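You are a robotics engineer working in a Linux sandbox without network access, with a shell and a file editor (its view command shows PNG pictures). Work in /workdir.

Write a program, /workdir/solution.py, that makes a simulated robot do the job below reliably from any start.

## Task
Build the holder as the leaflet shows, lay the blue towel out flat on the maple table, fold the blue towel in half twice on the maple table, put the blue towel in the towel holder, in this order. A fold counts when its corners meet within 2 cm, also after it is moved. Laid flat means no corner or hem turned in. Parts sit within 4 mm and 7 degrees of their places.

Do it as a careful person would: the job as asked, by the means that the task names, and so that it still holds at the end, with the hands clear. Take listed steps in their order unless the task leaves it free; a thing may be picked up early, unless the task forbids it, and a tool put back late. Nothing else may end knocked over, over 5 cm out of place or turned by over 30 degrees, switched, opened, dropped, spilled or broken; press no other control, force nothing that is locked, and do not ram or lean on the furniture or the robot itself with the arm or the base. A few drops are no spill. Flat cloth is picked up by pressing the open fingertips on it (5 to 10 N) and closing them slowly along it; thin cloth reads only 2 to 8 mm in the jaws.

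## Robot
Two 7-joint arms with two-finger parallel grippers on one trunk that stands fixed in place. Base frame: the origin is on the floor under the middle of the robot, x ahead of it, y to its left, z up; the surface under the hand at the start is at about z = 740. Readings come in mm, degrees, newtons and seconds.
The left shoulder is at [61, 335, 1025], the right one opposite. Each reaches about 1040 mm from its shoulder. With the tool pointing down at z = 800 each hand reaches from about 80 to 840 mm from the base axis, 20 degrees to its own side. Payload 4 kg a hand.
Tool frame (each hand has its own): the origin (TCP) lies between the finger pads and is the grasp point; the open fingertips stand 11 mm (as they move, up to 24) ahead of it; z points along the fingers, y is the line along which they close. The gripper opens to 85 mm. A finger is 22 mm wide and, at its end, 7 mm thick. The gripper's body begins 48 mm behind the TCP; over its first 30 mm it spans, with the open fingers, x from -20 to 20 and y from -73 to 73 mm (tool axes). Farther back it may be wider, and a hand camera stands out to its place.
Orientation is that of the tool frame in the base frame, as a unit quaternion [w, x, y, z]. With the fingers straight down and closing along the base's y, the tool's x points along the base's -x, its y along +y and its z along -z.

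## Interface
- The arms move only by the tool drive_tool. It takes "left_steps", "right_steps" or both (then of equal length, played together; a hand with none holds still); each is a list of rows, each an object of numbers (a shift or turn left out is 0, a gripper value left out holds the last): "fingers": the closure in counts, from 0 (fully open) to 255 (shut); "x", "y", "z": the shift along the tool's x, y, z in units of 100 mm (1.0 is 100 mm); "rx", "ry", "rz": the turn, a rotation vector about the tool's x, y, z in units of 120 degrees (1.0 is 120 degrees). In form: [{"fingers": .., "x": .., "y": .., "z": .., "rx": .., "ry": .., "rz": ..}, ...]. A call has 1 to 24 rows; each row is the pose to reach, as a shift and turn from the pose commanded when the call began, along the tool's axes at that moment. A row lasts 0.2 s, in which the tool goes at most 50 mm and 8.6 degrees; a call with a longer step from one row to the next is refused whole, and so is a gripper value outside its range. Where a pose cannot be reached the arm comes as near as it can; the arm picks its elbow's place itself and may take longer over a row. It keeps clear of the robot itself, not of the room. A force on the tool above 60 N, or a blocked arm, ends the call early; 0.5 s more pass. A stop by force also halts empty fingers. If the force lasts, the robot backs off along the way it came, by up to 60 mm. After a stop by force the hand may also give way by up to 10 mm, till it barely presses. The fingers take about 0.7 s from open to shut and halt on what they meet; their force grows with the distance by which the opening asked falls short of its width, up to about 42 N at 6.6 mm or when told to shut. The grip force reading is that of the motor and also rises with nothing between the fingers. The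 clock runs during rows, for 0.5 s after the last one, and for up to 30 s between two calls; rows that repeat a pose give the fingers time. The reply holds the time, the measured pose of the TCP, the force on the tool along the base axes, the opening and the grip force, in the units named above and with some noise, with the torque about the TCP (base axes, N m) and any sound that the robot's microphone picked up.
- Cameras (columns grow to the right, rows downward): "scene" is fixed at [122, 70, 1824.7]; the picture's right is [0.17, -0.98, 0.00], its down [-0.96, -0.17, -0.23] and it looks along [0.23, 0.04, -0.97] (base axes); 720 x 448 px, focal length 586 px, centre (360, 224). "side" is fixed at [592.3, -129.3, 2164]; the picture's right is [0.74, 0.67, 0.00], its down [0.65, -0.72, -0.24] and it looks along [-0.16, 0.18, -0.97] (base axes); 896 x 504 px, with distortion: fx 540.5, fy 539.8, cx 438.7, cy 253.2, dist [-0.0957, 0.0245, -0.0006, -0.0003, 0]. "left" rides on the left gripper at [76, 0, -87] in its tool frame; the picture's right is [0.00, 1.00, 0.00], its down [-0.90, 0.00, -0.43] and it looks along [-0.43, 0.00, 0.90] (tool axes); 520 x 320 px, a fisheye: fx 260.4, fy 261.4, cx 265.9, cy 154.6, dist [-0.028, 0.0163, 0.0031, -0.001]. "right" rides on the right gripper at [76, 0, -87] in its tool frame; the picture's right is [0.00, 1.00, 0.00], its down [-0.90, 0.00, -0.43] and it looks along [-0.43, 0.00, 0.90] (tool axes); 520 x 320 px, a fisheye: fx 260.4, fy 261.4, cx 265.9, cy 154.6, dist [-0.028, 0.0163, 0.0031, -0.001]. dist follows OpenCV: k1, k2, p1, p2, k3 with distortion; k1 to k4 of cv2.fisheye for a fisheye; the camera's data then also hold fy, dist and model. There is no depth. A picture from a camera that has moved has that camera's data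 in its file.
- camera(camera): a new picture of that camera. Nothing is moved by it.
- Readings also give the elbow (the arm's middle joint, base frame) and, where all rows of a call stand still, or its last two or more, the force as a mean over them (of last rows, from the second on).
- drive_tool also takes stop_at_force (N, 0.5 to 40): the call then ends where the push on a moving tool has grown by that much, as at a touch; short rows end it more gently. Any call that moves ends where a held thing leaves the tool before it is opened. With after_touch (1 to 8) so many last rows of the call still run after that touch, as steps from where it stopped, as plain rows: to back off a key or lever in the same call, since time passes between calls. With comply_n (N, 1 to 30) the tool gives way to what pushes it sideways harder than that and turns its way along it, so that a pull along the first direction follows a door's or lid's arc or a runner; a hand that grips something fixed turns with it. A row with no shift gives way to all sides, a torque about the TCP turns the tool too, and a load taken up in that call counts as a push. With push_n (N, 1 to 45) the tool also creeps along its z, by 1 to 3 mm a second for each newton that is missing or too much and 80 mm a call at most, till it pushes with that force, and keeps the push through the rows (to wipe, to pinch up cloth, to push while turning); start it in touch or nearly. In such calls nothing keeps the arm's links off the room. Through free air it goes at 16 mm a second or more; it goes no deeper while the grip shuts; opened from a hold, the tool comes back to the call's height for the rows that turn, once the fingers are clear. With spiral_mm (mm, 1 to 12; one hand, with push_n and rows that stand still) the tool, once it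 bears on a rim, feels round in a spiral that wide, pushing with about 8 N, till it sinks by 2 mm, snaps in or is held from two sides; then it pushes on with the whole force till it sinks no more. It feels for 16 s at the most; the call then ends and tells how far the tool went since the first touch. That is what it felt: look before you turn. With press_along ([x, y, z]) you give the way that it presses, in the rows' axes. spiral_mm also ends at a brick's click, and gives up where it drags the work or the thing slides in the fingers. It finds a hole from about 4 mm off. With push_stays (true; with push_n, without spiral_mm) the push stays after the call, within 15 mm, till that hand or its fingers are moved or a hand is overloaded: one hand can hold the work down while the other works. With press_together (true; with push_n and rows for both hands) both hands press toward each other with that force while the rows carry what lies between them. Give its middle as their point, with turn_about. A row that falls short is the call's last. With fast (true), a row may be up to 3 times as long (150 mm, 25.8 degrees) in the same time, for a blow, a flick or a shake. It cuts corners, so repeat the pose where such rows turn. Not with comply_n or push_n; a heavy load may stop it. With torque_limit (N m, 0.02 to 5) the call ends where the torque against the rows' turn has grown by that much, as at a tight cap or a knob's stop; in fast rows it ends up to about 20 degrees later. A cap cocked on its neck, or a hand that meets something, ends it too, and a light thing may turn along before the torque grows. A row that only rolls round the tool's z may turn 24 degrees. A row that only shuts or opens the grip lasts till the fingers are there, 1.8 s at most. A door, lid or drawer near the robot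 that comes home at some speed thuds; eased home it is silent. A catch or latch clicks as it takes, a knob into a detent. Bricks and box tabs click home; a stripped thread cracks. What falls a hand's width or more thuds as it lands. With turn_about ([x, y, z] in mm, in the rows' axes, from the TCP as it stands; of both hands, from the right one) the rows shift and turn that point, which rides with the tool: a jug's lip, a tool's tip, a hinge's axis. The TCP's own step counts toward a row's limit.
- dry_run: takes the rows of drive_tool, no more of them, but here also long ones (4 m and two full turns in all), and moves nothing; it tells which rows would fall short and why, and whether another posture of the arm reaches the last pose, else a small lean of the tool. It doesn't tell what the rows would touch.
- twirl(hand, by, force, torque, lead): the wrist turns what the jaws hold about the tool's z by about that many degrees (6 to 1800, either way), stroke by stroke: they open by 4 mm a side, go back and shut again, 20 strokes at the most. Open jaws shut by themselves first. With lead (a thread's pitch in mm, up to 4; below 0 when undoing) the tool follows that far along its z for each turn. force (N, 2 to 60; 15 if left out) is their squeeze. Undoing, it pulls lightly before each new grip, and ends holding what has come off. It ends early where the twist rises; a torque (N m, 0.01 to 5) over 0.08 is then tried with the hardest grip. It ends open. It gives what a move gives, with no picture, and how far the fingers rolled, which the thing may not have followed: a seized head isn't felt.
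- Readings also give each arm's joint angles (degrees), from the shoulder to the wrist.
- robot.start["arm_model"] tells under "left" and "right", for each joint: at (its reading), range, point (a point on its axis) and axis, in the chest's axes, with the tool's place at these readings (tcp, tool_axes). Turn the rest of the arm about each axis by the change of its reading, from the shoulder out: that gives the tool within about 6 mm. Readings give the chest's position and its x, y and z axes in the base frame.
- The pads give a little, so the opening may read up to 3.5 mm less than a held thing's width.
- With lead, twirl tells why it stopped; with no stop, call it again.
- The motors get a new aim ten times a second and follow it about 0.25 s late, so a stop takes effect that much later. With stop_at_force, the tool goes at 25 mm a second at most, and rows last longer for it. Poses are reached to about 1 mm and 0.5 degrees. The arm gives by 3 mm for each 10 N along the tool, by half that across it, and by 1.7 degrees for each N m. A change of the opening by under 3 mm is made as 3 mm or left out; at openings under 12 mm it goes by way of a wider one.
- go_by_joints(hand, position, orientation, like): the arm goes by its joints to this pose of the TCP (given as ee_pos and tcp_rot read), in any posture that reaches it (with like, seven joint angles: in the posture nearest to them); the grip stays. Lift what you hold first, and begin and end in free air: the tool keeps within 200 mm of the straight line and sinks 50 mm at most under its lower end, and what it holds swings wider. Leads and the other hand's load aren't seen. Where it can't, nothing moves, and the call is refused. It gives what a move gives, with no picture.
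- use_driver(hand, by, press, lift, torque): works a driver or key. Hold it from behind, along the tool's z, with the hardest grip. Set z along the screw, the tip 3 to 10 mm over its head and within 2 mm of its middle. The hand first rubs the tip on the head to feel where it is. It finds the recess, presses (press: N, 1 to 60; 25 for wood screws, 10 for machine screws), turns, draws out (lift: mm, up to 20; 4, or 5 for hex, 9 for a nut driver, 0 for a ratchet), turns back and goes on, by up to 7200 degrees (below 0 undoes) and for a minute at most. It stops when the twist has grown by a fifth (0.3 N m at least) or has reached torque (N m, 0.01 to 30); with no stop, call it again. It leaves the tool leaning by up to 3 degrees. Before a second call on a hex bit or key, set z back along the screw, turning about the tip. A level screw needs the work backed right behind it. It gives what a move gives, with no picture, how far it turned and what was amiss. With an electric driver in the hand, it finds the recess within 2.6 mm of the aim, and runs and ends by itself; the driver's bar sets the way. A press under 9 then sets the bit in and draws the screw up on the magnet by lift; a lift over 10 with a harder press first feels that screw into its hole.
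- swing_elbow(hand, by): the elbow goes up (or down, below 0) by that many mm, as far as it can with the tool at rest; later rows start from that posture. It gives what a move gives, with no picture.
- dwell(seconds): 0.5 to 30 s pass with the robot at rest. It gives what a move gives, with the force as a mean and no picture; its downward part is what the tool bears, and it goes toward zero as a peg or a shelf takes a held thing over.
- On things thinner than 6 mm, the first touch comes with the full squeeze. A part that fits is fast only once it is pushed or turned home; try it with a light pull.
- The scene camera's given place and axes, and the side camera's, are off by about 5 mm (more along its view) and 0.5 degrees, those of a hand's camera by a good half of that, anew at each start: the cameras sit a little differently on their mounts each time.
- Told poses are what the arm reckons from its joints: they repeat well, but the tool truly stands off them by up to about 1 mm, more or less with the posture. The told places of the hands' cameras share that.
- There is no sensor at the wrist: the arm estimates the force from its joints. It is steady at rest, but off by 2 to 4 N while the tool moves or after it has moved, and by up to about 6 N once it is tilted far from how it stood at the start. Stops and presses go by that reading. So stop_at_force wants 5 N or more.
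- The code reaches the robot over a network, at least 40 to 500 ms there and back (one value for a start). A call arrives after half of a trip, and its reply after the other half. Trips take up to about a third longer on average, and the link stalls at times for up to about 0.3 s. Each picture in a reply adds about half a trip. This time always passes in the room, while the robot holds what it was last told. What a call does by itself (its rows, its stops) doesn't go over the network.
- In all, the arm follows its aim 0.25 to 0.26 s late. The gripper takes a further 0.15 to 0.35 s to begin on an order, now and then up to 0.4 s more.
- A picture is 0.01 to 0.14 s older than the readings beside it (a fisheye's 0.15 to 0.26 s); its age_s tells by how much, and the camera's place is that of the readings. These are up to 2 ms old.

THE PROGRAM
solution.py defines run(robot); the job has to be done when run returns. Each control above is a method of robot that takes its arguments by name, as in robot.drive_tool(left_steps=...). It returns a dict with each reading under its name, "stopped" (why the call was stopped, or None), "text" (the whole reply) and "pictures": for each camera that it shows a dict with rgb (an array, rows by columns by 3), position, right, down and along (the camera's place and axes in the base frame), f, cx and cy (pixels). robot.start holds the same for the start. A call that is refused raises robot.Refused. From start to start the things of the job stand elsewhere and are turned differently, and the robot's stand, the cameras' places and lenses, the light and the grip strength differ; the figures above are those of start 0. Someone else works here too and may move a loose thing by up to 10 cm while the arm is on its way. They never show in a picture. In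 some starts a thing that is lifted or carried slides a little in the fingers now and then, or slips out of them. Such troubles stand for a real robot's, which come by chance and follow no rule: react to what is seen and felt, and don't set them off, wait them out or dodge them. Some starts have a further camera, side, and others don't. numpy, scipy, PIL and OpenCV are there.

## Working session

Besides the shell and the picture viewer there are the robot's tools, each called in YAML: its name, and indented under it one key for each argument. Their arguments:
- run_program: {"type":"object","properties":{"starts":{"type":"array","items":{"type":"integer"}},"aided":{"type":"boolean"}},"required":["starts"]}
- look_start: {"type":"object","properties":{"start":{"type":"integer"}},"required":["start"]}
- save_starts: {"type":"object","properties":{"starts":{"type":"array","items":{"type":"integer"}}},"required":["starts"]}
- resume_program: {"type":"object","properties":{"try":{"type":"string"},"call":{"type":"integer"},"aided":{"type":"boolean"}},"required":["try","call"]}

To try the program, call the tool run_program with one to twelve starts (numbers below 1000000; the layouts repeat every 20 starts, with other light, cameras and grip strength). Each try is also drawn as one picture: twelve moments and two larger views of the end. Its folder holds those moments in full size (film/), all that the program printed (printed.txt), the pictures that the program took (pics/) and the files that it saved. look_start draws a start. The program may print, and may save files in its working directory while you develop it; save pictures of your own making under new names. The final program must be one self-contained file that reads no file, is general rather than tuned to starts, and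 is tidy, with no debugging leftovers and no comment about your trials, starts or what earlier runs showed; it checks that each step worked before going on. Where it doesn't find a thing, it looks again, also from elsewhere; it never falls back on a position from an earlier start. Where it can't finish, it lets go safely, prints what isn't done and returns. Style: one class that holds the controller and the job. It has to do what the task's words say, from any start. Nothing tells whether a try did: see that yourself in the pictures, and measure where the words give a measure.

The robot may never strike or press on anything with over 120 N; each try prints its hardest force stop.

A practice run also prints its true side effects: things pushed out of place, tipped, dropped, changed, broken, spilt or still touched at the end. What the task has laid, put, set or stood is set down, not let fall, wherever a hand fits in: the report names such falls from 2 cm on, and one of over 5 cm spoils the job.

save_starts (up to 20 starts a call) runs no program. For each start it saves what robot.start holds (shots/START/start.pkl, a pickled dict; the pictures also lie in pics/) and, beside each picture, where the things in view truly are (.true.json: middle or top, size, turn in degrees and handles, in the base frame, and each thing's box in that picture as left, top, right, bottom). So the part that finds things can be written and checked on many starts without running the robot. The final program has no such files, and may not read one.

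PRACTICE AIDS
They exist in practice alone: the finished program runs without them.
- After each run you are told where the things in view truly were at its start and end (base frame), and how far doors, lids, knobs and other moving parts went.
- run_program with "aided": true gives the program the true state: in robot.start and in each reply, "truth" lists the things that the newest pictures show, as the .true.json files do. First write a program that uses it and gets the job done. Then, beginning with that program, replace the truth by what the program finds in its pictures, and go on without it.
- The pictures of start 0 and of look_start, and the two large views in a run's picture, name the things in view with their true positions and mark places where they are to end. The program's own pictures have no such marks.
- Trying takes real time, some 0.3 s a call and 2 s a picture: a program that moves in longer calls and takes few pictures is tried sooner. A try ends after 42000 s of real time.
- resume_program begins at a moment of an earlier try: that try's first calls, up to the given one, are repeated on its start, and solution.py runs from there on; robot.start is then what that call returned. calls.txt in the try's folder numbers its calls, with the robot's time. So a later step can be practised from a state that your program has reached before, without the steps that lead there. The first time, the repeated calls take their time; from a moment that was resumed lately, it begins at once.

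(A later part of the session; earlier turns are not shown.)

```bash
cd /workdir; cat src/b_move.py
```

```text
    def __init__(self, robot):
        self.robot, self.reading = robot, robot.start
        self.shoulder = {hand: np.array(robot.start['chest position']) + [61, side * 335, 0] for hand, side in HANDS.items()}
        self.mount = {hand: np.zeros(6) for hand in HANDS}      # each camera's error in shift and turn
        self.calibrated = set()
        self.tint = dict.fromkeys(HANDS, (0, 0.16, -0.35))      # the most table each camera has seen, and its colour
        self.at, self.sent = {}, {}                             # last aim as a pose, and as TCP place and axes
        self.held = {}                                          # the opening under which a hand has lost its load
        self.base = None
        self.seated = []                                        # the places that hold their slat
        self.lane = None                                        # the free table's range in y, beside the holder
        self.dragged = False                                    # whether the last move dragged the towel
        for hand in HANDS:
            self.sync(hand)

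    # ------------------------------------------------------------------ moving

    def axes(self, hand):
        return Rotation.from_quat(np.roll(self.reading[hand + '_tcp_rot'], -1)).as_matrix()

    def tip(self, hand):
        return self.reading[hand + '_ee_pos'] + TIP * self.axes(hand)[:, 2]

    def width(self, hand):
        return self.reading[hand + '_grip_width']

    def sync(self, hand):
        """Take the measured pose as the aim. The wrist's joint tells which full turn the yaw is in."""
        axes, tip = self.axes(hand), self.tip(hand)
        yaw, roll, pitch = Rotation.from_matrix(axes * [-1, 1, -1]).as_euler('ZXY', degrees=True)
        forearm = tip - (TIP + WRIST) * axes[:, 2] - self.reading[hand + '_elbow']
        twist = self.reading[hand + '_joint angles'][6] * HANDS[hand]
        self.at[hand] = pose(tip, wrap(yaw, bearing(forearm) - 180 - twist), -pitch, roll)
        self.sent[hand] = tip - TIP * axes[:, 2], axes

    def easy_yaw(self, hand, xy):
        """The yaw at which the wrist is in the middle of its range."""
        return bearing(xy[:2] - self.shoulder[hand][:2]) - 180

    def posture(self, hand, aim):
        """The wrist's bearing and distance from the shoulder, and the lean of an upright arm's upper part."""
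        wrist = aim[:3] - (TIP + WRIST) * frame(*aim[3:])[:, 2] - self.shoulder[hand]
        far = np.linalg.norm(wrist)
        lift = np.arccos(np.clip((UPPER_ARM ** 2 + far ** 2 - FOREARM ** 2) / (2 * UPPER_ARM * far), -1, 1))
        return bearing(wrist), far, np.degrees(np.arccos(wrist[2] / far) - lift)

    def reaches(self, hand, aim, margin=3.0):
        """Whether the arm takes this pose with its elbow ahead of the shoulder and the wrist within its turn."""
        toward, far, lean = self.posture(hand, aim)
        return REACH[0] + margin < far < REACH[1] - margin and lean > 9 and 8 < toward - aim[3] < 352

    def vantage(self, hand, xy, height, yaw=None, slant=0.0, above=0.0):
        """A pose in which the camera, at this height, sees the place this far above the picture's middle."""
        yaw, target = self.easy_yaw(hand, xy) if yaw is None else yaw, np.array([*xy, TABLE + 30])
        for pitch in sorted(range(-55, 16, 4), key=lambda pitch: abs(pitch + 25 - above - slant)):
            sight = frame(yaw, pitch + 25 - above)[:, 2]
            camera = target + sight * (height - target[2]) / sight[2]
            aim = pose(camera - frame(yaw, pitch) @ [76, 0, -87 - TIP], yaw, pitch)
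            if self.reaches(hand, aim):
                break
        return aim

    def holding(self, hand, thing, grip):
        """The pose of a hand whose pose in the part's own axes is grip."""
        turned = thing.axes @ frame(*grip[3:]) * [-1, 1, -1]
        yaw, roll, pitch = Rotation.from_matrix(turned).as_euler('ZXY', degrees=True)
        aim = pose(thing.middle + thing.axes @ grip[:3], yaw, -pitch, roll)
        aim[3] = wrap(yaw, self.posture(hand, aim)[0] - 180)
        return aim

    def tool(self, hand, aim):
        """The TCP's place and axes for a pose, leaning as far as the arm's reach demands."""
        axes, arm = frame(*aim[3:]), aim[:3] - self.shoulder[hand]
        far, long = np.linalg.norm(arm), TIP + WRIST
        least, most = np.arccos(np.clip((far ** 2 + long ** 2 - np.square(REACH)) / (2 * long * far), -1, 1))
        angle = np.arccos(np.clip(axes[:, 2] @ arm / far, -1, 1))
        lean = unit(np.cross(arm, axes[:, 2])) * (np.clip(angle, least, most) - angle)
        axes = Rotation.from_rotvec(lean).as_matrix() @ axes
        return aim[:3] - TIP * axes[:, 2], axes

    def play(self, paths, widths=None, **options):
        """Drive the hands through their poses, one to a row. True if they arrived.

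        A load that leaves its hand raises InterruptedError with the place where that happened.
        """
        count = len(next(iter(paths.values())))
        for first in range(0, count, 24):
            span = range(first, min(count, first + 24))
            rows = {hand + '_steps': [] for hand in paths}
            last = dict(self.sent)
            for hand, i in product(paths, span):
                origin, start = self.sent[hand]
                place, axes = last[hand] = one_row(*last[hand], *self.tool(hand, paths[hand][i]))
                turn = Rotation.from_matrix(start.T @ axes).as_rotvec(degrees=True)
                values = np.concatenate([(place - origin) @ start / 100, turn / 120]).tolist()
                row = dict(zip(('x', 'y', 'z', 'rx', 'ry', 'rz'), values))
                if widths and hand in widths:
                    row['fingers'] = float(np.clip(255 * (1 - np.broadcast_to(widths[hand], count)[i] / OPEN), 0, 255))
                rows[hand + '_steps'].append(row)
            self.reading = self.robot.drive_tool(**rows, **options)
            arrived = [self.arrived(hand, paths[hand][span[-1]], options.get('push_n')) for hand in paths]
            for hand, least in self.held.items():
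                if self.width(hand) < least:
                    del self.held[hand]
                    raise InterruptedError(self.tip(hand)[:2])
            if not all(arrived):
                return False
        return True

    def arrived(self, hand, aim, push):
        """Note where a call has left the hand's aim, and tell whether it is the one asked for."""
        place, axes = self.tool(hand, aim)
        measured = np.array(self.reading[hand + '_ee_pos'])
        off, askew = np.linalg.norm(measured - place), angle_between(axes, self.axes(hand))
        if push and askew < 3:
            measured += 0.3 * push * axes[:, 2]         # the arm gives by this much
            self.at[hand], self.sent[hand] = pose(measured + TIP * axes[:, 2], *aim[3:]), (measured, axes)
        elif self.reading['stopped'] or off > 8 or askew > 3:
            self.sync(hand)
            return False
        else:
            self.at[hand] = aim.copy()
            self.sent[hand] = place if off < 1.5 else measured, axes if askew < 0.7 else self.axes(hand)
        return not self.reading['stopped']

    def trace(self, curve, step=45.0, turn=8.0, hold=0, ease=False, widths=None, **options):
        """Follow a curve, which gives the hands' poses from 0 to 1, in rows of this step and turn."""
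        knots = np.linspace(0, 1, 41)
        cost = np.full(40, 1e-6)
        for hand in curve(0):
            tools = [self.tool(hand, curve(u)[hand]) for u in knots]
            cost = np.maximum(cost, [max(np.linalg.norm(b[0] - a[0]) / step, angle_between(a[1], b[1]) / turn)
                                     for a, b in zip(tools, tools[1:])])
        total = np.concatenate([[0], np.cumsum(cost)])
        gains = np.ones(int(np.ceil(total[-1])) + 2 * ease)
        if ease and len(gains) > 4:
            gains[[0, 1, -2, -1]] = 1 / 3, 2 / 3, 2 / 3, 1 / 3
        rows = [curve(u) for u in np.interp(np.cumsum(gains) / gains.sum() * total[-1], total, knots)]
        rows += rows[-1:] * hold
        return self.play({hand: [row[hand] for row in rows] for hand in rows[0]}, widths, **options)

    def go(self, aims, **options):
        start = {hand: self.at[hand].copy() for hand in aims}
        return self.trace(lambda u: {hand: start[hand] + u * (aims[hand] - start[hand]) for hand in aims}, **options)

    def carry(self, aims, **options):
        """Take both hands to their poses, turning the line between them rather than shortening it on the way."""
        start = {hand: self.at[hand].copy() for hand in HANDS}
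        first, last = ((poses['left'] - poses['right'])[:2] for poses in (start, aims))

        def curve(u):
            gap = (1 - u) * np.linalg.norm(first) + u * np.linalg.norm(last)
            bulge = gap * heading(bearing(first) + u * wrap(bearing(last) - bearing(first))) - (1 - u) * first - u * last
            return {hand: (1 - u) * start[hand] + u * aims[hand] + pose([*(side * bulge / 2), 0], 0)
                    for hand, side in HANDS.items()}
        return self.trace(curve, **options)

    def shift(self, hands, by, **options):
        return self.go({hand: self.at[hand] + pose(by, 0) for hand in hands}, **options)

    def press(self, hands, force, rows=3, **options):
        """Press along the fingers from where the hands are."""
        return self.play({hand: [self.at[hand]] * rows for hand in hands}, push_n=force, **options)

    def grip(self, hands, width):
        self.held = {hand: least for hand, least in self.held.items() if hand not in hands}
        self.play({hand: [self.at[hand]] * 3 for hand in hands}, {hand: width for hand in hands})

    def untangle(self, hand):
        """Bring an arm whose elbow has gone round the shoulder back to an upright posture."""
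        joints = self.reading[hand + '_joint angles']
        if joints[1] > 0 and abs(joints[2]) < 120:
            return
        aim = pose([430, np.clip(self.at[hand][1], *self.shoulder[hand][1] + [-150, 150]), 980], self.at[hand][3])
        toward, _, lean = self.posture(hand, aim)
        twist = np.clip(toward - 180 - aim[3], -150, 150)
        aim[3] = toward - 180 - twist
        place, axes = self.tool(hand, aim)
        side = HANDS[hand]
        with suppress(self.robot.Refused):
            self.reading = self.robot.go_by_joints(
                hand=hand, position=place.tolist(), orientation=np.roll(Rotation.from_matrix(axes).as_quat(), 1).tolist(),
                like=[float(-side * toward), float(lean), 0, 95, 0, 70, float(side * twist)])
            self.sync(hand)

    def travel(self, aims, **options):
        """Go to poses by way of a height that clears everything on the table."""
        def lifted(aim):
            return aim + pose([0, 0, max(0, CLEAR - aim[2])], 0)
        for _ in range(3):
            low = {hand: lifted(self.at[hand]) for hand in aims if self.at[hand][2] < CLEAR - 5}
            if low:
                self.go(low)
            for hand in aims:
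                self.untangle(hand)
            down = {hand: aim for hand, aim in aims.items() if aim[2] < CLEAR}
            if self.go({hand: lifted(aim) for hand, aim in aims.items()}, **options) and (not down or self.go(down)):
                return
        if any(np.linalg.norm(self.at[hand][:3] - aim[:3]) > 80 for hand, aim in aims.items()):
            raise RuntimeError('a hand could not get to its place')

    def use(self, hand):
        """Take the other hand out of this one's way."""
        other, side = ('right', -1) if hand == 'left' else ('left', 1)
        rest = pose([340, side * 560, 960], -180)
        if np.linalg.norm(self.at[other][:3] - rest[:3]) > 10:
            self.travel({other: rest})

    def set_down(self):
        """Lower whatever is still held, over the free table if that is known, and let go."""
        hands, self.held = list(self.held), {}
        if hands:
            xy = np.mean([self.at[hand][:2] for hand in hands], 0)
            if self.lane:
                self.shift(hands, [*(np.clip(xy, (330, self.lane[0] + 60), (520, self.lane[1] - 50)) - xy), 0])
            self.shift(hands, [0, 0, TABLE + 5 - min(self.at[hand][2] for hand in hands)], step=10, stop_at_force=9)
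        for hand in HANDS:
            if self.at[hand][2] < CLEAR or hand in hands:
                self.let_go(hand, self.width(hand))
```

```bash
cd /workdir; cat src/e_towel.py
```

```text
    # ------------------------------------------------------------------ handling the towel

    def towel_view(self, hand, y):
        xy = (470, y + 110) if hand == 'left' else (385, y - 110)
        return self.vantage(hand, xy, 1170, -180, 0, 14)

    def see_towel(self):
        """Look for the towel with both hands, beside the holder first, and note how much table is free for it."""
        holder = max(local(self.base, a * BASE[0] / 2, BASE[1] / 2)[1] for a in (-1, 1))
        apart = max(0, 300 - (self.at['left'] - self.at['right'])[1]) / 2
        for aside in (0, apart) if apart else ():
            self.go({hand: self.at[hand] + pose([0, side * aside, max(0, CLEAR - self.at[hand][2])], 0)
                     for hand, side in HANDS.items()})
        for y in holder + np.array([230, 30, 400]):
            for hand in sorted(HANDS, key=lambda hand: HANDS[hand] * (self.at[hand][1] - y)):
                self.travel({hand: self.towel_view(hand, y)}, widths={hand: OPEN}, hold=1)
            towel = self.towel_in([self.look(hand) for hand in HANDS])
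            if towel:
                board = cv2.erode(towel.other.astype(np.uint8), np.ones((5, 5))) > 0
                board &= (abs(GRID[..., 0] - 400) < 160) & (GRID[..., 1] > holder + 300)
                limit = GRID[board][:, 1].min(initial=self.lane[1] if self.lane else holder + 500)
                self.lane = holder, max(limit, holder + 430)
                return towel
        raise RuntimeError('the towel was not found')

    def footing(self, hand, xy, yaw, splay=0.0, z=TABLE):
        """The pose in which both fingertips touch down here, the wrist leaning to its own side or as its reach demands."""
        splay *= -HANDS[hand] * np.sin(np.radians(yaw))
        aims = [pose([*xy, z + 11 * abs(np.sin(np.radians(pitch)))], yaw, pitch)
                for pitch in sorted(range(-40, 41, 2), key=lambda pitch: abs(pitch - splay))]
        return next((aim for aim in aims if REACH[0] + 3 < self.posture(hand, aim)[1] < REACH[1] - 3), aims[0])

    def stroke(self, outward, start, end, push):
        """Shut or open the fingers along the cloth while they press on it; only the outward one moves, if there is one."""
        self.press(outward, push)
        widths = np.interp(np.arange(1, 12), [0, 8], [start, end])
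        paths = {hand: [self.at[hand] + pose((drawn_back(width) - drawn_back(start)) * self.axes(hand)[:, 2]
                                             + np.append(way, 0) * (width - start) / 2, 0)
                        for width in widths] for hand, way in outward.items()}
        if not self.play(paths, dict.fromkeys(outward, widths), push_n=push):
            self.grip(outward, end)

    def touch(self, aims, width):
        """Set the fingertips down at this opening."""
        self.travel({hand: aim + pose([0, 0, 45], 0) for hand, aim in aims.items()}, widths=dict.fromkeys(aims, width))
        self.go({hand: aim + pose(drawn_back(width) * frame(*aim[3:])[:, 2], 0) for hand, aim in aims.items()},
                step=8, stop_at_force=9)

    def pinch(self, aims, outward, width=PINCH, least=1.0):
        """Pinch up a ridge of cloth with each of these hands; one that reads too thin is smoothed out again."""
        outward = {hand: outward[hand] for hand in aims}
        self.touch(aims, width)
        self.stroke(outward, width, 0, 7)
        self.say('closed')
        self.shift(aims, [0, 0, 4], hold=2)
        self.shift(aims, [0, 0, 36], step=10)
        self.say('pinched')
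        if min(map(self.width, aims)) < least:
            self.shift(aims, [0, 0, -38], step=10)
            self.stroke(outward, 0, width, 5)
            raise InterruptedError(self.tip(next(iter(aims)))[:2])
        self.held.update(dict.fromkeys(aims, 1.0))

    def lay(self, ends, toward, drop, brush, start=1.0, low=22):
        """Bring the hanging towel down along a curve on which its lower hem trails over the table."""
        def curve(u, above=0):
            high = start * (1 - u)
            return {hand: end + pose([*(-(drop + brush) * high ** 1.6 * toward), drop * high + low * u + above], 0)
                    for hand, end in ends.items()}
        if start == 1:
            self.go(curve(0, 25), step=22, ease=True, hold=3)
        self.go(curve(0), step=16)
        self.trace(curve, step=20, ease=True)

    def wipe(self, ends):
        """Let the hanging towel down in front of the table and draw it over the edge, which opens its lower hem."""
        for x, z, pitch in ((-10, 260, 28), (-20, 120, 30), (55, 120, 20), (135, 120, 0)):
            self.go({hand: pose([EDGE + x, end[1], TABLE + z], end[3], pitch) for hand, end in ends.items()},
                    step=20 if x < 0 else 14, ease=x < 0)

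    def unpinch(self, ends, outward, width=PINCH + 6):
        """Set the pinched ridge down inward, so that the flap beyond it lies outward, and smooth it out."""
        self.held = {}
        self.go({hand: end + pose([*(-15 * outward[hand]), 3], 0) for hand, end in ends.items()}, step=6)
        self.stroke({hand: 1.5 * way for hand, way in outward.items()}, 0, width, 4)
        self.shift(ends, [0, 0, 70], step=20)

    def corner_grip(self, hand, end, line, place):
        """The pose for pinching a hem's end, and the yaw that turns the hem onto the line at its new place."""
        xy = end.xy + INSET * end.into + (PINCH / 2 + 9 if end.score > 0.6 else 15) * end.along
        turn = wrap(bearing(-HANDS[hand] * line) - bearing(end.along))
        easy = (self.easy_yaw(hand, place) + self.easy_yaw(hand, xy) + turn) / 2
        yaw = wrap(bearing(line) + 90, easy, 180)
        return self.footing(hand, xy, yaw - turn), yaw

    def clearest_hem(self, towel, rng):
        """The length of the hem to lift the towel by, its end for each hand, and whether it is a far hem with open corners."""
        choices = []
        for length, shown, *pair in hems(towel):
            ends = dict(zip(HANDS, sorted(pair, key=lambda end: end.xy @ [0.7, -1])))
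            scores = [end.score for end in pair]
            far = length == TOWEL[0] and pair[0].into[0] < -0.5
            beyond = 2 * any(np.linalg.norm(end.xy - self.shoulder[hand][:2]) > 860 or end.xy[0] < EDGE + 5
                             for hand, end in ends.items())
            merit = sum(scores) + min(shown / length, 1) + 0.4 * (far and scores[1] > 0.6) - beyond + rng.normal(0, 0.03)
            choices.append((merit, length, ends, far and min(scores) > 0.85))
        return max(choices, key=lambda choice: choice[0])[1:]

    def spread(self, length, ends):
        """Lift the towel by the ends of a hem, stretch that and lay the towel down."""
        self.say(f'{length} ' + ' '.join(f'{c.xy} {c.score:.2f} a{bearing(c.along):.0f} i{bearing(c.into):.0f}' for c in ends.values()), [])
        line = np.array([0, 1] if length == TOWEL[0] else [-1, 0])
        toward = np.rint(heading(bearing(line) + wrap(bearing(ends['right'].into) - bearing(ends['right'].along)) + 180))
        drop, gap = sum(TOWEL) - length - INSET, length - 92
        middle = np.array([400, np.mean(self.lane)])
        place = middle + toward * 0.45 * drop
        grips = {hand: self.corner_grip(hand, end, line, place + HANDS[hand] * line * gap / 2) for hand, end in ends.items()}
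        outward = {hand: -end.along for hand, end in ends.items()}
        if np.linalg.norm((grips['left'][0] - grips['right'][0])[:2]) < 200:
            first, second = sorted(HANDS, key=lambda hand: -ends[hand].score)
            self.use(first)
            self.pinch({first: grips[first][0]}, {first: (0, 0)})
            outward[second] = 0, 0
        self.pinch({hand: grips[hand][0] for hand in HANDS if hand not in self.held}, outward)

        def held(xy, gap, up=0):
            return {hand: self.footing(hand, xy + side * line * gap / 2, grips[hand][1], 16) + pose([0, 0, up], 0)
                    for hand, side in HANDS.items()}
        self.carry(held(middle, min(gap, np.linalg.norm((self.at['left'] - self.at['right'])[:2])), drop + 25), step=25, ease=True)
        if not self.go(held(middle, gap, drop + 25), step=5, stop_at_force=6):
            gap = (self.at['left'] - self.at['right'])[:2] @ line - 4
        self.say(f'gap {gap:.0f}')
        aims = held(place, gap)
        if toward[0] > 0:
            self.wipe(aims)
        self.lay(aims, toward, drop, 50, 0.47 if toward[0] > 0 else 1)
        self.unpinch(aims, {hand: side * line for hand, side in HANDS.items()})

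    def unroll(self, towel):
        """Drag the towel toward the robot under the fingertips, which rolls out what is tucked under its far side."""
        way = min(140, towel.outline[:, 0].min() - EDGE - 10)
        self.touch({hand: self.footing(hand, towel.middle + [-10, side * 115], -180) for hand, side in HANDS.items()}, 0)
        self.press(HANDS, 6)
        self.shift(HANDS, [-way, 0, 0], step=10, push_n=6)
        self.say('dragged')
        self.shift(HANDS, [0, 0, 70], step=20)

    def open_out(self, towel, attempt):
        """Make one move toward a flat towel."""
        length, ends, ready = self.clearest_hem(towel, np.random.default_rng(attempt))
        roomy = towel.outline[:, 0].min() > EDGE + 70
        self.dragged = not (self.dragged or ready) and roomy and towel.cloth.sum() * CELL ** 2 > 0.62 * np.prod(TOWEL)
        self.unroll(towel) if self.dragged else self.spread(length, ends)

    def fold(self, towel, toward, end, width, shift, insets, splays, least):
        """Pinch the line across the towel's middle at both its ends, lift it and lay the towel down doubled."""
        corners = np.roll(towel.corners, int(abs(unit(towel.corners[1] - towel.corners[0]) @ toward) < 0.7), 0)
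        right, left = sorted(((corners[0] + corners[1]) / 2, (corners[2] + corners[3]) / 2), key=sum)
        length = (corners[1] - corners[0] + corners[2] - corners[3]) / 2
        line = unit(unit(left - right) + heading(wrap(bearing(length) + 90, bearing(left - right), 180)))
        middle = (left + right) / 2 - shift * toward
        spans = (towel.outline - middle)[abs((towel.outline - middle) @ unit(length)) < width / 2 + 8] @ line
        aims, ends = {}, {}
        for (hand, side), inset, splay in zip(HANDS.items(), insets, splays):
            offset, z = np.mean(spans[side * spans > 0]) - side * inset, TABLE + 11 * np.sin(np.radians(splay))
            xy = middle + offset * line
            yaw = wrap(bearing(-side * line), self.easy_yaw(hand, xy))
            aims[hand] = pose([*xy, z], yaw, splay)
            ends[hand] = pose([*(end + offset * abs(toward[::-1])), z], 90 * round(yaw / 90), splay)
        drop = (np.linalg.norm(length) - width) / 2
        self.pinch(aims, dict.fromkeys(aims, (0, 0)), width, least)
        self.shift(aims, [0, 0, drop - 15], step=20)
        self.cn('hung')
        self.lay(ends, toward, drop, 70, low=8)
        self.say('low'); self.cn('low')
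        self.grip(aims, 30)
        if width > PINCH:
            self.shift(aims, [0, 0, 10], step=10)
            self.shift(aims, [*(45 * toward), 10], step=10)
        self.shift(aims, [0, 0, 70], step=20)

    def fold_lengthwise(self, towel):
        self.fold(towel, np.array([1, 0]), np.array([465, np.mean(self.lane)]), PINCH, 2.5, (13.5, 13.5), (0, 0), 1.0)

    def fold_across(self, towel):
        self.fold(towel, np.array([0, 1]), np.array([towel.middle[0], np.mean(self.lane) + 85]), WIDE, 8, (15, 18), (28, 0), 1.0)

    def stow(self, towel):
        """Pinch all layers near the crease and lay the packet into the holder, its hems trailing toward the open end."""
        hand, flap = 'right', 26
        self.find_base(hand)
        toward, drop = heading(self.base.yaw), PACKET[0] - WIDE - flap
        crease = max((towel.corners + np.roll(towel.corners, -1, 0)) / 2, key=lambda middle: middle[1])
        way = unit(crease - towel.middle)
        xy, place = crease - (flap + WIDE / 2) * way, local(self.base, -20)
        turn = wrap(self.base.yaw - bearing(way))
        yaw = wrap(self.base.yaw + 90, (self.easy_yaw(hand, place) + self.easy_yaw(hand, xy) + turn) / 2, 180)
        end = self.footing(hand, place, yaw, z=TABLE + BASE[2] + 4)
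        leading = end + pose([0, 0, 0], 0, 0, -14 * heading(yaw + 90) @ toward)
        self.pinch({hand: self.footing(hand, xy, yaw - turn)}, {hand: (0, 0)}, WIDE, 4.0)
        self.shift([hand], [0, 0, drop + 60], step=20)
        self.cn('hung')
        self.go({hand: leading + pose([*(-(drop + 25) * toward), drop + 80], 0)}, step=22, ease=True)
        self.cn('over')
        self.lay({hand: leading}, toward, drop, 25)
        self.say('low', [hand]); self.cn('low')
        self.held = {}
        self.go({hand: end + pose([*(-15 * toward), 3], 0)}, step=6, turn=4)
        self.stroke({hand: toward}, 0, WIDE, 4)
        self.say('opened', [hand])
        self.shift([hand], [0, 0, 70], step=20)

    def see_stowed(self):
        """The towel as it shows from above the holder."""
        views = []
        for along in (-40, 40):
            self.travel({'right': self.vantage('right', local(self.base, along), 1100, self.base.yaw - 180, 0, 14)},
                        widths={'right': OPEN}, hold=1)
            views.append(self.look('right'))
        return self.towel_in(views, TABLE + BASE[2] + 6)

    def pack_towel(self):
        """Flatten the towel, fold it twice and stow it, going on from how it is seen to lie after each move."""
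        folds = 0
        for attempt in range(self.moves):
            towel = self.see_towel()
            try:
                if measures(towel, TOWEL, 11):
                    self.say('FLAT', [])
                    folds = 1
                    self.fold_lengthwise(towel)
                elif folds >= 1 and measures(towel, STRIP, 17):
                    self.say('STRIP', [])
                    folds = 2
                    self.fold_across(towel)
                elif folds == 2 and measures(towel, PACKET, 17):
                    self.say('PACKET', [])
                    self.stow(towel)
                    self.say('STOWED', [])
                    return self.see_stowed()
                else:
                    folds = 0
                    self.open_out(towel, attempt)
            except InterruptedError:
                self.say('SLIPPED')
                self.set_down()
        raise RuntimeError('the towel did not come to lie right')
```

```bash
cd /workdir; cat lab.py; echo ------; cat e48.py; echo ------; cat e43.py; echo -----; cat src/y_dev.py
```

```text
class Lab(Dev):
    ims = []
    def snap(s, hand, tag, box=(130, 390, 120, 320)):
        c = s.robot.r.camera(camera=hand)['pictures'][hand]['rgb'][box[2]:box[3], box[0]:box[1]]
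        im = cv2.resize(np.ascontiguousarray(c[..., ::-1]), None, fx=1.25, fy=1.25, interpolation=cv2.INTER_CUBIC)
        cv2.putText(im, tag, (3, 14), 0, 0.5, (0, 0, 255), 1, cv2.LINE_AA); s.ims.append(im)
    def sheet(s, cols, name='sheet.png'):
        ims = s.ims + [0 * s.ims[0]] * (-len(s.ims) % cols)
        cv2.imwrite(name, np.vstack([np.hstack(ims[i:i + cols]) for i in range(0, len(ims), cols)]))
    def aimj(s, hand, edge, out, gap, width, roll=0, yaw=None, pitch=None):
        """gap: how far the outer finger's inner face stands outside the edge"""
        xy = edge + (gap - width / 2) * out
        yaw = wrap(bearing(out) + 90, s.easy_yaw(hand, xy), 180) if yaw is None else yaw
        aim = s.footing(hand, xy, yaw)
        if pitch is not None: aim[4] = pitch; aim[2] = TABLE + 11 * abs(np.sin(np.radians(pitch)))
        aim[5] = -roll * out @ heading(aim[3] + 90)
        return aim
    def truetowel(s):
        """towel of the last look"""
        return s.see_towel()
    def geom(s, towel, toward, end, spots, splay):
        corners = np.roll(towel.corners, int(abs(unit(towel.corners[1] - towel.corners[0]) @ toward) < 0.7), 0)
        right, left = sorted(((corners[0] + corners[1]) / 2, (corners[2] + corners[3]) / 2), key=sum)
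        length = (corners[1] - corners[0] + corners[2] - corners[3]) / 2
        line = unit(unit(left - right) + heading(wrap(bearing(length) + 90, bearing(left - right), 180)))
        aims, ends = {}, {}
        for hand, inset in spots.items():
            offset = HANDS[hand] * (np.linalg.norm(left - right) / 2 - inset)
            xy = (left + right) / 2 + offset * line
            yaw = wrap(bearing(-HANDS[hand] * line), s.easy_yaw(hand, xy)); z = TABLE + 11 * np.sin(np.radians(splay))
            aims[hand] = pose([*xy, z], yaw, splay); ends[hand] = pose([*(end + offset * toward[::-1]), z], 90 * round(yaw / 90), splay)
        return aims, ends, np.linalg.norm(length)
    shots = False
    def say(s, tag, hs=HANDS):
        Dev.say(s, tag, hs)
        if s.shots and tag in ('closed', 'pinched', 'low'):
            for h in s.shots: s.snap(h, f'{tag} {h} {s.width(h)}')
    def stroke(s, outward, start, end, push):
        if s.shots and end == 0:
            s.press(outward, push)
            for h in s.shots: s.snap(h, f'touch {h}')
        Dev.stroke(s, outward, start, end, push)
    def C(s): return np.array([t for t in s.robot.r.camera(camera='scene')['truth'] if t['name'] == 'blue towel'][0]['own_corners'])
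    def close(s, hands, start, end, push, rows=8):
        widths = np.interp(np.arange(1, rows + 4), [0, rows], [start, end])
        paths = {h: [s.at[h] + pose((drawn_back(w) - drawn_back(start)) * s.axes(h)[:, 2], 0) for w in widths] for h in hands}
        return s.play(paths, dict.fromkeys(hands, widths), push_n=push)
def LL(c): return np.array([np.linalg.norm(c[0] - c[3]), np.linalg.norm(c[1] - c[2])]).round()
def variant(V):
    import os
    for i in range(len(V)):
        try: os.mkdir(f'/tmp/variants/{i}'); print('VARIANT', V[i]); return V[i]
        except FileExistsError: pass
def show(tag, c): print(f'{tag:8s} {c[0].astype(int).tolist()} c1{(c[1]-c[0]).astype(int).tolist()} c2{(c[2]-c[0]).astype(int).tolist()} c3{(c[3]-c[0]).astype(int).tolist()} M{max(np.linalg.norm(a-b) for a in c for b in c):.0f}'.replace(', ', ','))
def axes_of(c):
    u = unit((c[2] + c[3] - c[0] - c[1])[:2]); return c[:, :2].mean(0), u, np.array([u[1], -u[0]])
def down(J, aims, width):
    if J.at['left'][2] > 850: return J.touch(aims, width)
    J.go({h: a + pose([0, 0, 32], 0) for h, a in aims.items()}, widths=dict.fromkeys(aims, width), hold=1)
    J.go({h: a + pose(drawn_back(width) * frame(*a[3:])[:, 2], 0) for h, a in aims.items()}, step=8, stop_at_force=9)
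def stretch(J, by=8):
    m, u, v = axes_of(J.C()); m[0] = m[0]
    down(J, {'left': pose([*(m + 150 * u + 50 * v), TABLE], -180), 'right': pose([*(m - 150 * u + 50 * v), TABLE], 0)}, 30)
    J.press(HANDS, 4); J.go({h: J.at[h] + pose([*(s * by * u), 0], 0) for h, s in HANDS.items()}, step=3, push_n=4); J.shift(HANDS, [0, 0, 32])
def strip_aims(J, c, dy, inset, far=112, splay=28):
    m, u, v = axes_of(c); a = bearing(v)
    return {'left': pose([*(m + dy * u + far * v), TABLE + 11 * np.sin(np.radians(splay))], a - 180, splay), 'right': pose([*(m + dy * u + inset * v), TABLE], a, 0)}
def moved(a, b):
    m, u, v = axes_of(a); d = (b - a)[:, :2]
    return f"in {np.round(d @ u * [1, 1, -1, -1]).astype(int).tolist()} x {np.round(d @ v).astype(int).tolist()}".replace(', ', ' ')
def onefold(J, t, inset=64, shift=3, width=82, hand='left', brush=70):
    toward = np.array([0, 1.])
    corners = np.roll(t.corners, int(abs(unit(t.corners[1] - t.corners[0]) @ toward) < 0.7), 0)
    length = (corners[1] - corners[0] + corners[2] - corners[3]) / 2; u = unit(length) * np.sign(length[1]); v = np.array([u[1], -u[0]])
    xy = corners.mean(0) - shift * u + (inset - 67) * v
    aim = pose([*xy, TABLE], wrap(bearing(v), J.easy_yaw(hand, xy), 180)); end = pose([xy[0], np.mean(J.lane) + 45, TABLE], 180 * round(aim[3] / 180))
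    drop = (390 - width) / 2; J.use(hand); a = J.C()
    J.pinch({hand: aim}, {hand: (0, 0)}, width); print('pinched', J.width(hand), moved(a, J.C())); J.snap(hand, 'pinched', BOX)
    J.shift([hand], [0, 0, drop - 15], step=20); show('hung', J.C())
    J.lay({hand: end}, toward, drop, brush, low=14); show('low', J.C()); J.snap(hand, 'low', BOX)
    J.grip([hand], 30); J.shift([hand], [0, 0, 10], step=10); J.shift([hand], [*(45 * toward), 10], step=10); J.shift([hand], [0, 0, 70], step=20); show('folded', J.C())
def scoop_pose(xy, u, yaw, roll, width, z=TABLE):
    """lower fingertip's inner edge at xy"""
    axes = frame(yaw, 0, roll * np.sign(-heading(yaw + 90) @ u)); n = axes[:, 1] * -np.sign(axes[2, 1])
    return pose(np.array([*xy, z - 7 * n[2]]) - n * width / 2 + drawn_back(width) * axes[:, 2], yaw, 0, roll * np.sign(-heading(yaw + 90) @ u)), n
BOX = (110, 410, 60, 290)
------
def run(robot):
    J = Lab(Spy(robot)); J.load(MOUNT); t = J.see_towel(); show('start', J.C())
    onefold(J, t); t = J.see_towel(); print('calls', J.robot.calls, t.stray, t.sides)
    crease = max((t.corners + np.roll(t.corners, -1, 0)) / 2, key=lambda m: m[1]); u = unit(crease - t.middle); yaw = bearing(u) - 270; W = 50
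    a, n = scoop_pose(crease + 12 * u, u, yaw, 48, W)
    J.travel({'left': a + pose([0, 0, 30], 0)}, widths={'left': W}); J.go({'left': a - pose([0, 0, 4], 0)}, step=5, stop_at_force=6); J.shift(['left'], [0, 0, 1.5]); print('down', J.at['left'] - a); J.snap('left', 'down', BOX)
    pin = J.footing('right', crease - 100 * u, bearing(u), 0); pin[4] = 15
    J.touch({'right': pin}, 0); J.press(['right'], 5, push_stays=True); show('pinned', J.C())
    for i in range(3):
        J.shift(['left'], [*(-12 * u), 0], step=4); J.snap('left', f'in {12 * i}', BOX)
    J.play({'left': [J.at['left'] + pose(n * (W - w) / 2 * 0.8, 0) for w in (40, 30, 20, 10, 0, 0, 0)]}, {'left': [40, 30, 20, 10, 0, 0, 0]}); J.snap('left', f'shut {J.width("left")}', BOX); show('shut', J.C())
    J.shift(['right'], [0, 0, 60]); J.use('left')
    up = J.at['left'] + pose([0, -40, 200], 0); up[5] = 0
    J.go({'left': up}, step=15); J.snap('left', f'hung {J.width("left")}', BOX); show('hung', J.C())
    end = pose([470, 250, TABLE], -270); J.lay({'left': end}, np.array([1., 0]), 175, 25, low=8); show('low', J.C()); J.snap('left', 'low', BOX)
    J.grip(['left'], 30); J.shift(['left'], [0, 0, 10], step=10); J.shift(['left'], [30, 0, 10], step=10); J.shift(['left'], [0, 0, 70], step=20); show('end', J.C()); J.snap('left', 'end', BOX)
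    J.sheet(4)
------
def run(robot):
    J = Dev(Spy(robot)); k = J.layout(); J.say(f'layout {k}', []); J.moves = 8
    try:
        try: J.build_holder(); J.say('BUILT', []); J.find_base('right')
        finally: open('mount.txt', 'w').write(repr({h: m.tolist() for h, m in J.mount.items()}))
        J.pack_towel()
    except (RuntimeError, InterruptedError, robot.Refused) as e: J.say(f'FAILED {e!r}'); print('FAILED', e)
-----


import pickle, time, sys
np.set_printoptions(precision=1, suppress=True, linewidth=200)
class Spy:
    def __init__(s, robot):
        s.r = robot; s.Refused = robot.Refused; s.start = robot.start; s.n = 0; s.calls = 0; s.truth = robot.start.get('truth'); s.T = time.time(); s.last = None
        if 'left_ee_pos' not in s.start or 'chest position' not in s.start: s.start = s.dwell(seconds=0.5)
    def camera(s, camera):
        r = s.r.camera(camera=camera); s.n += 1; s.calls += 1; c = dict(r['pictures'][camera])
        if 'truth' in r: c['truth'] = s.truth = r['truth']
        c['reading'] = s.last and {k: v for k, v in s.last.items() if k not in ('pictures', 'text', 'arm_model', 'truth')}
        pickle.dump(c, open(f'p{s.n:03d}_{camera}_{sys._getframe(2).f_code.co_name.replace("_", "")}.pkl', 'wb')); return r
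    def __getattr__(s, name):
        def f(**k):
            r = getattr(s.r, name)(**k); s.calls += 1
            if 'left_ee_pos' in r: s.last = r
            with open('log.txt', 'a') as o: o.write(f"#{s.calls} {sys._getframe(1).f_code.co_name} { {a: b for a, b in k.items() if 'steps' not in a} } {r['text']}\n")
            return r
        return f
class Dev(TowelJob):
    def say(s, tag, hs=HANDS):
        r = s.reading
        with open('say.txt', 'a') as o: print(tag, f"#{s.robot.calls} t{r['clock']:.0f}({time.time()-s.robot.T:.0f})", (r['stopped'] or '')[:7], *[f"{h[0]}: {s.tip(h)} F{r[h+'_contact_force']} w{r[h+'_grip_width']}" for h in hs], file=o)
    inject = 0; rng = None
    def play(s, paths, widths=None, **k):
        h = next(iter(paths)); who = sys._getframe(3).f_code.co_name + sys._getframe(4).f_code.co_name
        if s.inject and h in s.held and s.held[h] > 2 and not k and not widths and len(paths[h]) > 4:
            s.rng = s.rng or np.random.default_rng(int(s.robot.start['left_ee_pos'][0] * 1000 + s.robot.start['pictures']['left']['f'] * 100))
            if s.rng.random() < 0.3:
                s.inject -= 1; i = int(s.rng.integers(2, len(paths[h]))); w = s.held.pop(h) + 6
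                TowelJob.play(s, {h: paths[h][:i + 1]}, {h: [0] * (i - 1) + [w + 12] * 2}); s.say('INJECT', [h]); s.held = {}
                raise InterruptedError(s.tip(h)[:2])
        return TowelJob.play(s, paths, widths, **k)
    def true(s, name, cam=None):
        if cam: s.robot.camera(cam)
        return [t for t in s.robot.truth if t['name'] == name]
    def layout(s):
        B = s.true('slat board')[0]['centre']
        L = [(360,461),(397,461),(392,469),(395,462),(367,467),(367,461),(390,461),(380,465),(380,415),(371,460),(369,470),(405,469),(380,468),(364,569),(359,466),(409,411),(384,466),(372,567),(396,462),(385,520)]
        return int(np.argmin(np.linalg.norm(np.array(L) - B[:2], axis=1)))
    def towel_in(s, views, *a):
        t = TowelJob.towel_in(s, views, *a); T = s.true('blue towel') if s.robot.truth else []
        m = f'SEE p{s.robot.n} ' + (f'stray {t.stray:.0f} sides {t.sides.round()} mid {t.middle.round()}' if t else 'none')
        if T:
            C = np.array(T[0]['own_corners']); d = lambda i, j: round(float(np.linalg.norm(C[i] - C[j])))
            m += f" | open {T[0]['lies_open']} top {T[0]['top_z']:.0f} L {d(0,3)} {d(1,2)} S {d(0,1)} {d(2,3)} D {d(0,2)} {d(1,3)} {(C - [0,0,740]).astype(int).tolist()}".replace(', ', ',')
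        s.say(m, []); return t
    def cn(s, tag='', cam='scene'):
        r = s.robot.r.camera(camera=cam); T = [t for t in r['truth'] if t['name'] == 'blue towel']
        if not T: s.say(tag + ' unseen', []); return None
        C = np.array(T[0]['own_corners']); d = lambda i, j: round(float(np.linalg.norm(C[i] - C[j])))
        s.say(f"{tag} open {T[0]['lies_open']} top {T[0]['top_z']:.0f} L {d(0,3)} {d(1,2)} S {d(0,1)} {d(2,3)} D {d(0,2)} {d(1,3)} {(C - [0,0,740]).astype(int).tolist()}".replace(', ', ','), []); return C
    def load(s, mounts):
        s.mount = {h: np.array(m) for h, m in mounts.items()}; s.calibrated = set(HANDS); s.robot.truth = s.robot.r.camera(camera='scene')['truth']
        B = [t for t in s.true('towel holder') if 'centre' in t][0]; s.base = standing(BASE, B['centre'][:2], TABLE, B['yaw'] + 90)
```

```bash
cd /workdir; cat src/c_see.py; ls runs | tail -30; cat st.py; cat t14.py
```

```text
    # ------------------------------------------------------------------ seeing

    def look(self, hand):
        return self.develop(hand, self.robot.camera(camera=hand)['pictures'][hand], self.width(hand))

    def develop(self, hand, picture, width=OPEN):
        """Turn a hand camera's picture into a view with maps of the materials in it."""
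        rgb = picture['rgb'].astype(np.float32)
        view = SimpleNamespace(
            hand=hand, told=np.array(picture['position'], float),
            told_axes=np.array([picture['right'], picture['down'], picture['along']], float).T,
            focal=np.array([picture['f'], picture['fy']]), centre=np.array([picture['cx'], picture['cy']]),
            dist=np.array(picture['dist'], float), grey=cv2.GaussianBlur(rgb.mean(2), (0, 0), 0.7))
        self.aim(view)
        x, y = np.meshgrid(*((np.arange(n) - c) / f for n, c, f in zip(rgb.shape[1::-1], view.centre, view.focal)))
        angle = radius = np.hypot(x, y) + 1e-9
        for _ in range(3):
            angle = radius / np.polyval([*view.dist[::-1], 1], angle ** 2)
        view.rays = np.dstack([x * np.sin(angle) / radius, y * np.sin(angle) / radius, np.cos(angle)])
        if width > OPEN - 5:
            fingers = (y > 0.56) | ((y > 0.12) & (abs(x) > 0.30) & (abs(x) < 0.28 + 1.7 * y))
        else:
            fingers = (abs(x) < 0.1) | ((y > 0.07) & (abs(x) < 0.23)) | (y > 0.27)
        view.free = (~fingers & (radius < 0.97)).astype(np.float32)
        view.free[[0, 1, -2, -1]] = 0
        red, green, blue = np.moveaxis(np.log(cv2.GaussianBlur(rgb, (0, 0), 0.8) + 4), -1, 0)
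        warm, cool = red - green, blue - green
        table = (overhead(view, view.free, TABLE) > 0.99) & (abs(GRID[..., 0] - 390) < 170)
        light, peak, *tones = (overhead(view, image, TABLE)[table]
                               for image in (green, cv2.dilate(rgb.max(2), np.ones((3, 3))), warm, cool))
        maple = (light > np.percentile(light, 80) - 0.35) & (peak < 252) & (tones[1] < -0.15)
        if maple.sum() > self.tint[hand][0]:
            self.tint[hand] = maple.sum(), *(np.median(tone[maple]) for tone in tones)
        warm, cool = warm - self.tint[hand][1], cool - self.tint[hand][2]
        redness = warm + 0.45 * cool        # shadows leave this as it is
        level = np.percentile(view.grey[view.free > 0], 75)
        lit = np.clip((view.grey / level - 0.12) / 0.15, 0, 1)
        view.walnut = np.clip((redness - 0.075) / 0.04, -1, 1) * lit * view.free
        slope = np.hypot(np.hypot(*np.gradient(np.log(view.grey + 0.1 * level))),
                         np.hypot(*np.gradient(np.clip(redness, -0.02, 0.17))) * 5 * lit)
        view.ridge = (slope / np.hypot(cv2.dilate(slope, np.ones((5, 5))), 0.05)) ** 2 * view.free
        view.blueness = cool - warm         # 0 on the table, 0.4 on white and over 1 on the towel's blue
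        return view

    def aim(self, view):
        """Place the view's camera by what is known of its mount."""
        shift, turn = self.mount[view.hand][:3], self.mount[view.hand][3:]
        view.place = view.told + view.told_axes @ shift
        view.axes = view.told_axes @ Rotation.from_rotvec(turn, degrees=True).as_matrix()

    def edges(self, view, thing, others, span):
        """The part's visible outline points, their normals, and how many pixels off the edge is found."""
        points, normals = outline(thing, view.place)
        step = normals * np.linalg.norm(points - view.place, axis=1, keepdims=True) / view.focal[0]
        offsets = np.arange(-span - 1, span + 1.1, 0.5)
        probes = points[:, None] + offsets[:, None] * step[:, None]
        keep = sample(view, view.free, probes).min(1) > 0.99
        for other in others:
            keep &= ~hits(other, view.place, points + 3 * step) & ~hits(other, view.place, points)
        profile = sample(view, view.grey, probes)
        rise = (profile[:, 2:] - profile[:, :-2]) / (profile.mean(1, keepdims=True) + 15)
        peak = np.argmax((rise * np.exp(-(offsets[1:-1] / span) ** 2 / 2))[:, 1:-1], 1) + 1
        before, top, after = (rise[np.arange(len(rise)), peak + k] for k in (-1, 0, 1))
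        found = offsets[peak + 1] + 0.25 * np.clip((after - before) / np.maximum(2 * top - before - after, 1e-6), -2, 2)
        return points[keep], normals[keep], found[keep], np.clip(top[keep] / 0.12, 0, 1) ** 2

    def fit(self, thing, views, others=(), calibrate=False, spans=(9, 6, 4, 3, 2.5, 2.5)):
        """Move the part, and if asked the camera's mount, onto the edges seen. Gives the share that fits."""
        hand, share = views[0].hand, 0.0
        spread = np.array([30, 30, 10, 1, 3, 3, 3, 0.3, 0.3, 0.3])      # part, edge blur, camera shift and turn
        spread[3:] *= 1 if calibrate else 1e-3
        for span in spans:
            rows, found, weights = [], [], []
            for view in views:
                points, normals, offsets, strength = self.edges(view, thing, others, span)
                rays = points - view.place
                gain = normals * view.focal[0] / np.linalg.norm(rays, axis=1, keepdims=True)
                rows.append(np.column_stack([
                    gain[:, :2], np.radians(np.cross(points - thing.middle, gain)[:, 2]), np.ones(len(gain)),
                    -gain @ view.axes, -np.radians(np.cross(rays, gain)) @ view.axes]))
                found.append(offsets)
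                weights.append(strength)
            rows, found, weights = np.vstack(rows), np.concatenate(found), np.concatenate(weights)
            if len(found) < 20:
                return 0.0
            prior = np.concatenate([np.zeros(4), -self.mount[hand] * calibrate])
            error = found
            for width in (span, span / 2, span / 4, span / 4):
                weighted = rows.T * weights / (1 + (error / width) ** 2)
                change = np.linalg.solve(weighted @ rows + np.diag(spread ** -2.0),
                                         weighted @ found + prior * spread ** -2.0)
                error = found - rows @ change
            vars(thing).update(vars(standing(BASE, thing.middle[:2] + change[:2], TABLE, thing.yaw + change[2])))
            if calibrate:
                self.mount[hand] = self.mount[hand] + change[4:]
                for view in views:
                    self.aim(view)
            share = float(np.mean((abs(error) < 1.2) & (weights > 0.1)))
        return share

    def see_slats(self, views):
        """The loose slats that show in the views."""
        grooves = [standing(GROOVE, local(self.base, 0, side * GROOVE_OFFSET), TABLE + BASE[2] - GROOVE[2], self.base.yaw)
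                   for side in (-1, 1)]
        table = standing((600, 1110, 0), (420, self.base.middle[1] + 305), TABLE, 0)
        known = [self.slat_place(name) for name in self.seated]
        sizes, found = [SIDE, SIDE, CROSS][len(known):], []
        while sizes:
            for view in views:
                rays = view.rays @ view.axes.T
                ground = view.place[:2] + rays[..., :2] * (TABLE - view.place[2]) / np.minimum(rays[..., 2:], -0.01)
                on_base, *others = (hits(thing, view.place, view.place + rays)
                                    for thing in (self.base, *grooves, *known, *found))
                new = view.free * inside(table, ground) * ~np.any(others, 0)
                plain = sum(cv2.erode(new * region, np.ones((5, 5))) for region in (on_base, ~on_base))
                maps = np.dstack([np.where(on_base, 0.5, view.walnut) * new, (view.ridge - 0.3) * plain])
                view.unexplained = cv2.GaussianBlur(maps.astype(np.float32), (0, 0), 0.6)
            score, slat = best_slat(sizes, views)
            self.say(slat and f'  see{len(views)} {score:.2f} {slat.size[0]} {slat.middle} {slat.yaw:.0f} up{slat.axes[:, 2] * 10}' or 'none', [])
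            if score < 0.3:
                break
            slat.score = score
            found.append(slat)
            sizes.remove(slat.size)
        return found

    def towel_in(self, views, z=TABLE + 2):
        """The towel's outline and top views of what all views agree on at this height; None if it does not show."""
        tones = [np.where(overhead(view, view.free, z) > 0.99, overhead(view, view.blueness, z), np.nan) for view in views]
        low, high = (np.nan_to_num(extreme.reduce(tones)) for extreme in (np.fmin, np.fmax))
        pale = np.clip((low - 0.2) / 0.1, 0, 1)
        near = cv2.dilate((high > 0.8).astype(np.uint8), disc(23))
        _, labels = cv2.connectedComponents(near * (pale > 0.5))
        areas = np.bincount(labels[high > 0.8], minlength=2)[1:]
        if areas.max() * CELL ** 2 < 5000:
            return None
        cloth = (labels == areas.argmax() + 1) & (low > 0.35 * cv2.dilate(low, disc(5)))
        cloth = cv2.morphologyEx(cloth.astype(np.uint8), cv2.MORPH_CLOSE, disc(9))
        shape = max(cv2.findContours(cloth, cv2.RETR_EXTERNAL, cv2.CHAIN_APPROX_NONE)[0], key=len)
        outline = GRID[shape[:, 0, 1], shape[:, 0, 0]]
        corners, stray = four_sides(outline)
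        return SimpleNamespace(
            blue=np.clip((low - 0.55) / 0.3, 0, 1), white=pale * np.clip((1 - high) / 0.3, 0, 1), cloth=cloth,
            other=(pale > 0.5) & (near == 0), outline=outline, corners=corners, stray=stray, middle=GRID[cloth > 0].mean(0),
            sides=np.linalg.norm(corners - np.roll(corners, -1, 0), axis=1))
052_start145
052_start146
052_start147
052_start148
052_start149
052_start150
052_start151
053_start128
054_start128
055_start128
056_start128
057_start128
058_start152
058_start153
058_start154
058_start155
058_start156
058_start157
058_start158
058_start159
058_start160
058_start161
058_start162
058_start163
059_start153
060_start153
061_start153
062_start153
063_start153
064_start153
import sys,re,numpy as np
run=int(sys.argv[1])
for st in sys.argv[2:]:
    print('==',st); on=False; out=''
    for l in open(f'runs/{run:03d}_start{st}/say.txt'):
        w=l.split()[0]
        if w=='BUILT' or w=='RESUMED': on=True
        if not on: continue
        m=re.search(r'\[\[.*\]\]',l); n=re.search(r'#(\d+)',l).group(1)
        if m:
            C=np.array(eval(m.group(0)))
            if np.linalg.norm(C[0]-C[3])>250: d=f'S{(C[1]-C[0])[:2].tolist()}{(C[2]-C[3])[:2].tolist()}' if np.linalg.norm(C[0]-C[1])<70 else 'open'+re.search(r'open (\S+)',l).group(1)
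            else: d=f'M{max(np.linalg.norm(a-b) for a in C for b in C):.0f}'+''.join(str((c-C[0])[:2].tolist()) for c in C[1:])*(w=='SEE')
            d=d.replace(', ',',')
            if w=='SEE': out+=f"\n #{n} s"+re.sub(r'\. *',' ',re.search(r'stray (.*?) mid|none',l).group(0)[6:-4]).replace('sides ','').replace(' ]',']')+' '+d+' | '
            else: out+=f'{w} {d}; '
        elif w in('closed','pinched'): out+=w[0]+'/'.join(re.findall(r' w([\d.]+)',l))+' '
        elif w in('FLAT','STRIP','PACKET','STOWED','SLIPPED','dragged','390.0','270.0'): out+=w+' '
        elif w=='FAILED': out+=l[:60]
    print(out[1:])
from tc import *
ims=[]
for run,st,i in eval(sys.argv[1]):
    J=job(run,int(st)); fs=sorted(glob.glob(f'runs/{run:03d}_start{st}/p*.pkl'))
    for h in HANDS:
        f=[f for f in fs if h in f][0]; J.develop(h,pickle.load(open(f,'rb')))
    fs=[f for f in fs if 'seetowel' in f][2*i:2*i+2]
    cs=[pickle.load(open(f,'rb')) for f in fs]; vs=[J.develop(h,c) for h,c in zip(HANDS,cs)]; t=J.towel_in(vs)
    T=[x for x in cs[1].get('truth',[]) if x['name']=='blue towel']; y=t.middle[1]; k=float(sys.argv[2]) if len(sys.argv)>2 else 1.1
    im=show(J,vs,[c['rgb'] for c in cs],t,k=k,yr=(y-240,y+240),xr=(230,640),true=T[0]['own_corners'] if T else None)
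    for p in t.outline: im[np.clip(int((640-p[0])*k),0,im.shape[0]-1),np.clip(int((y+240-p[1])*k),0,im.shape[1]-1)]=(0,0,255)
    ims.append(im[:int(408*k),:int(478*k)])
grid(ims,min(len(ims),3))
```

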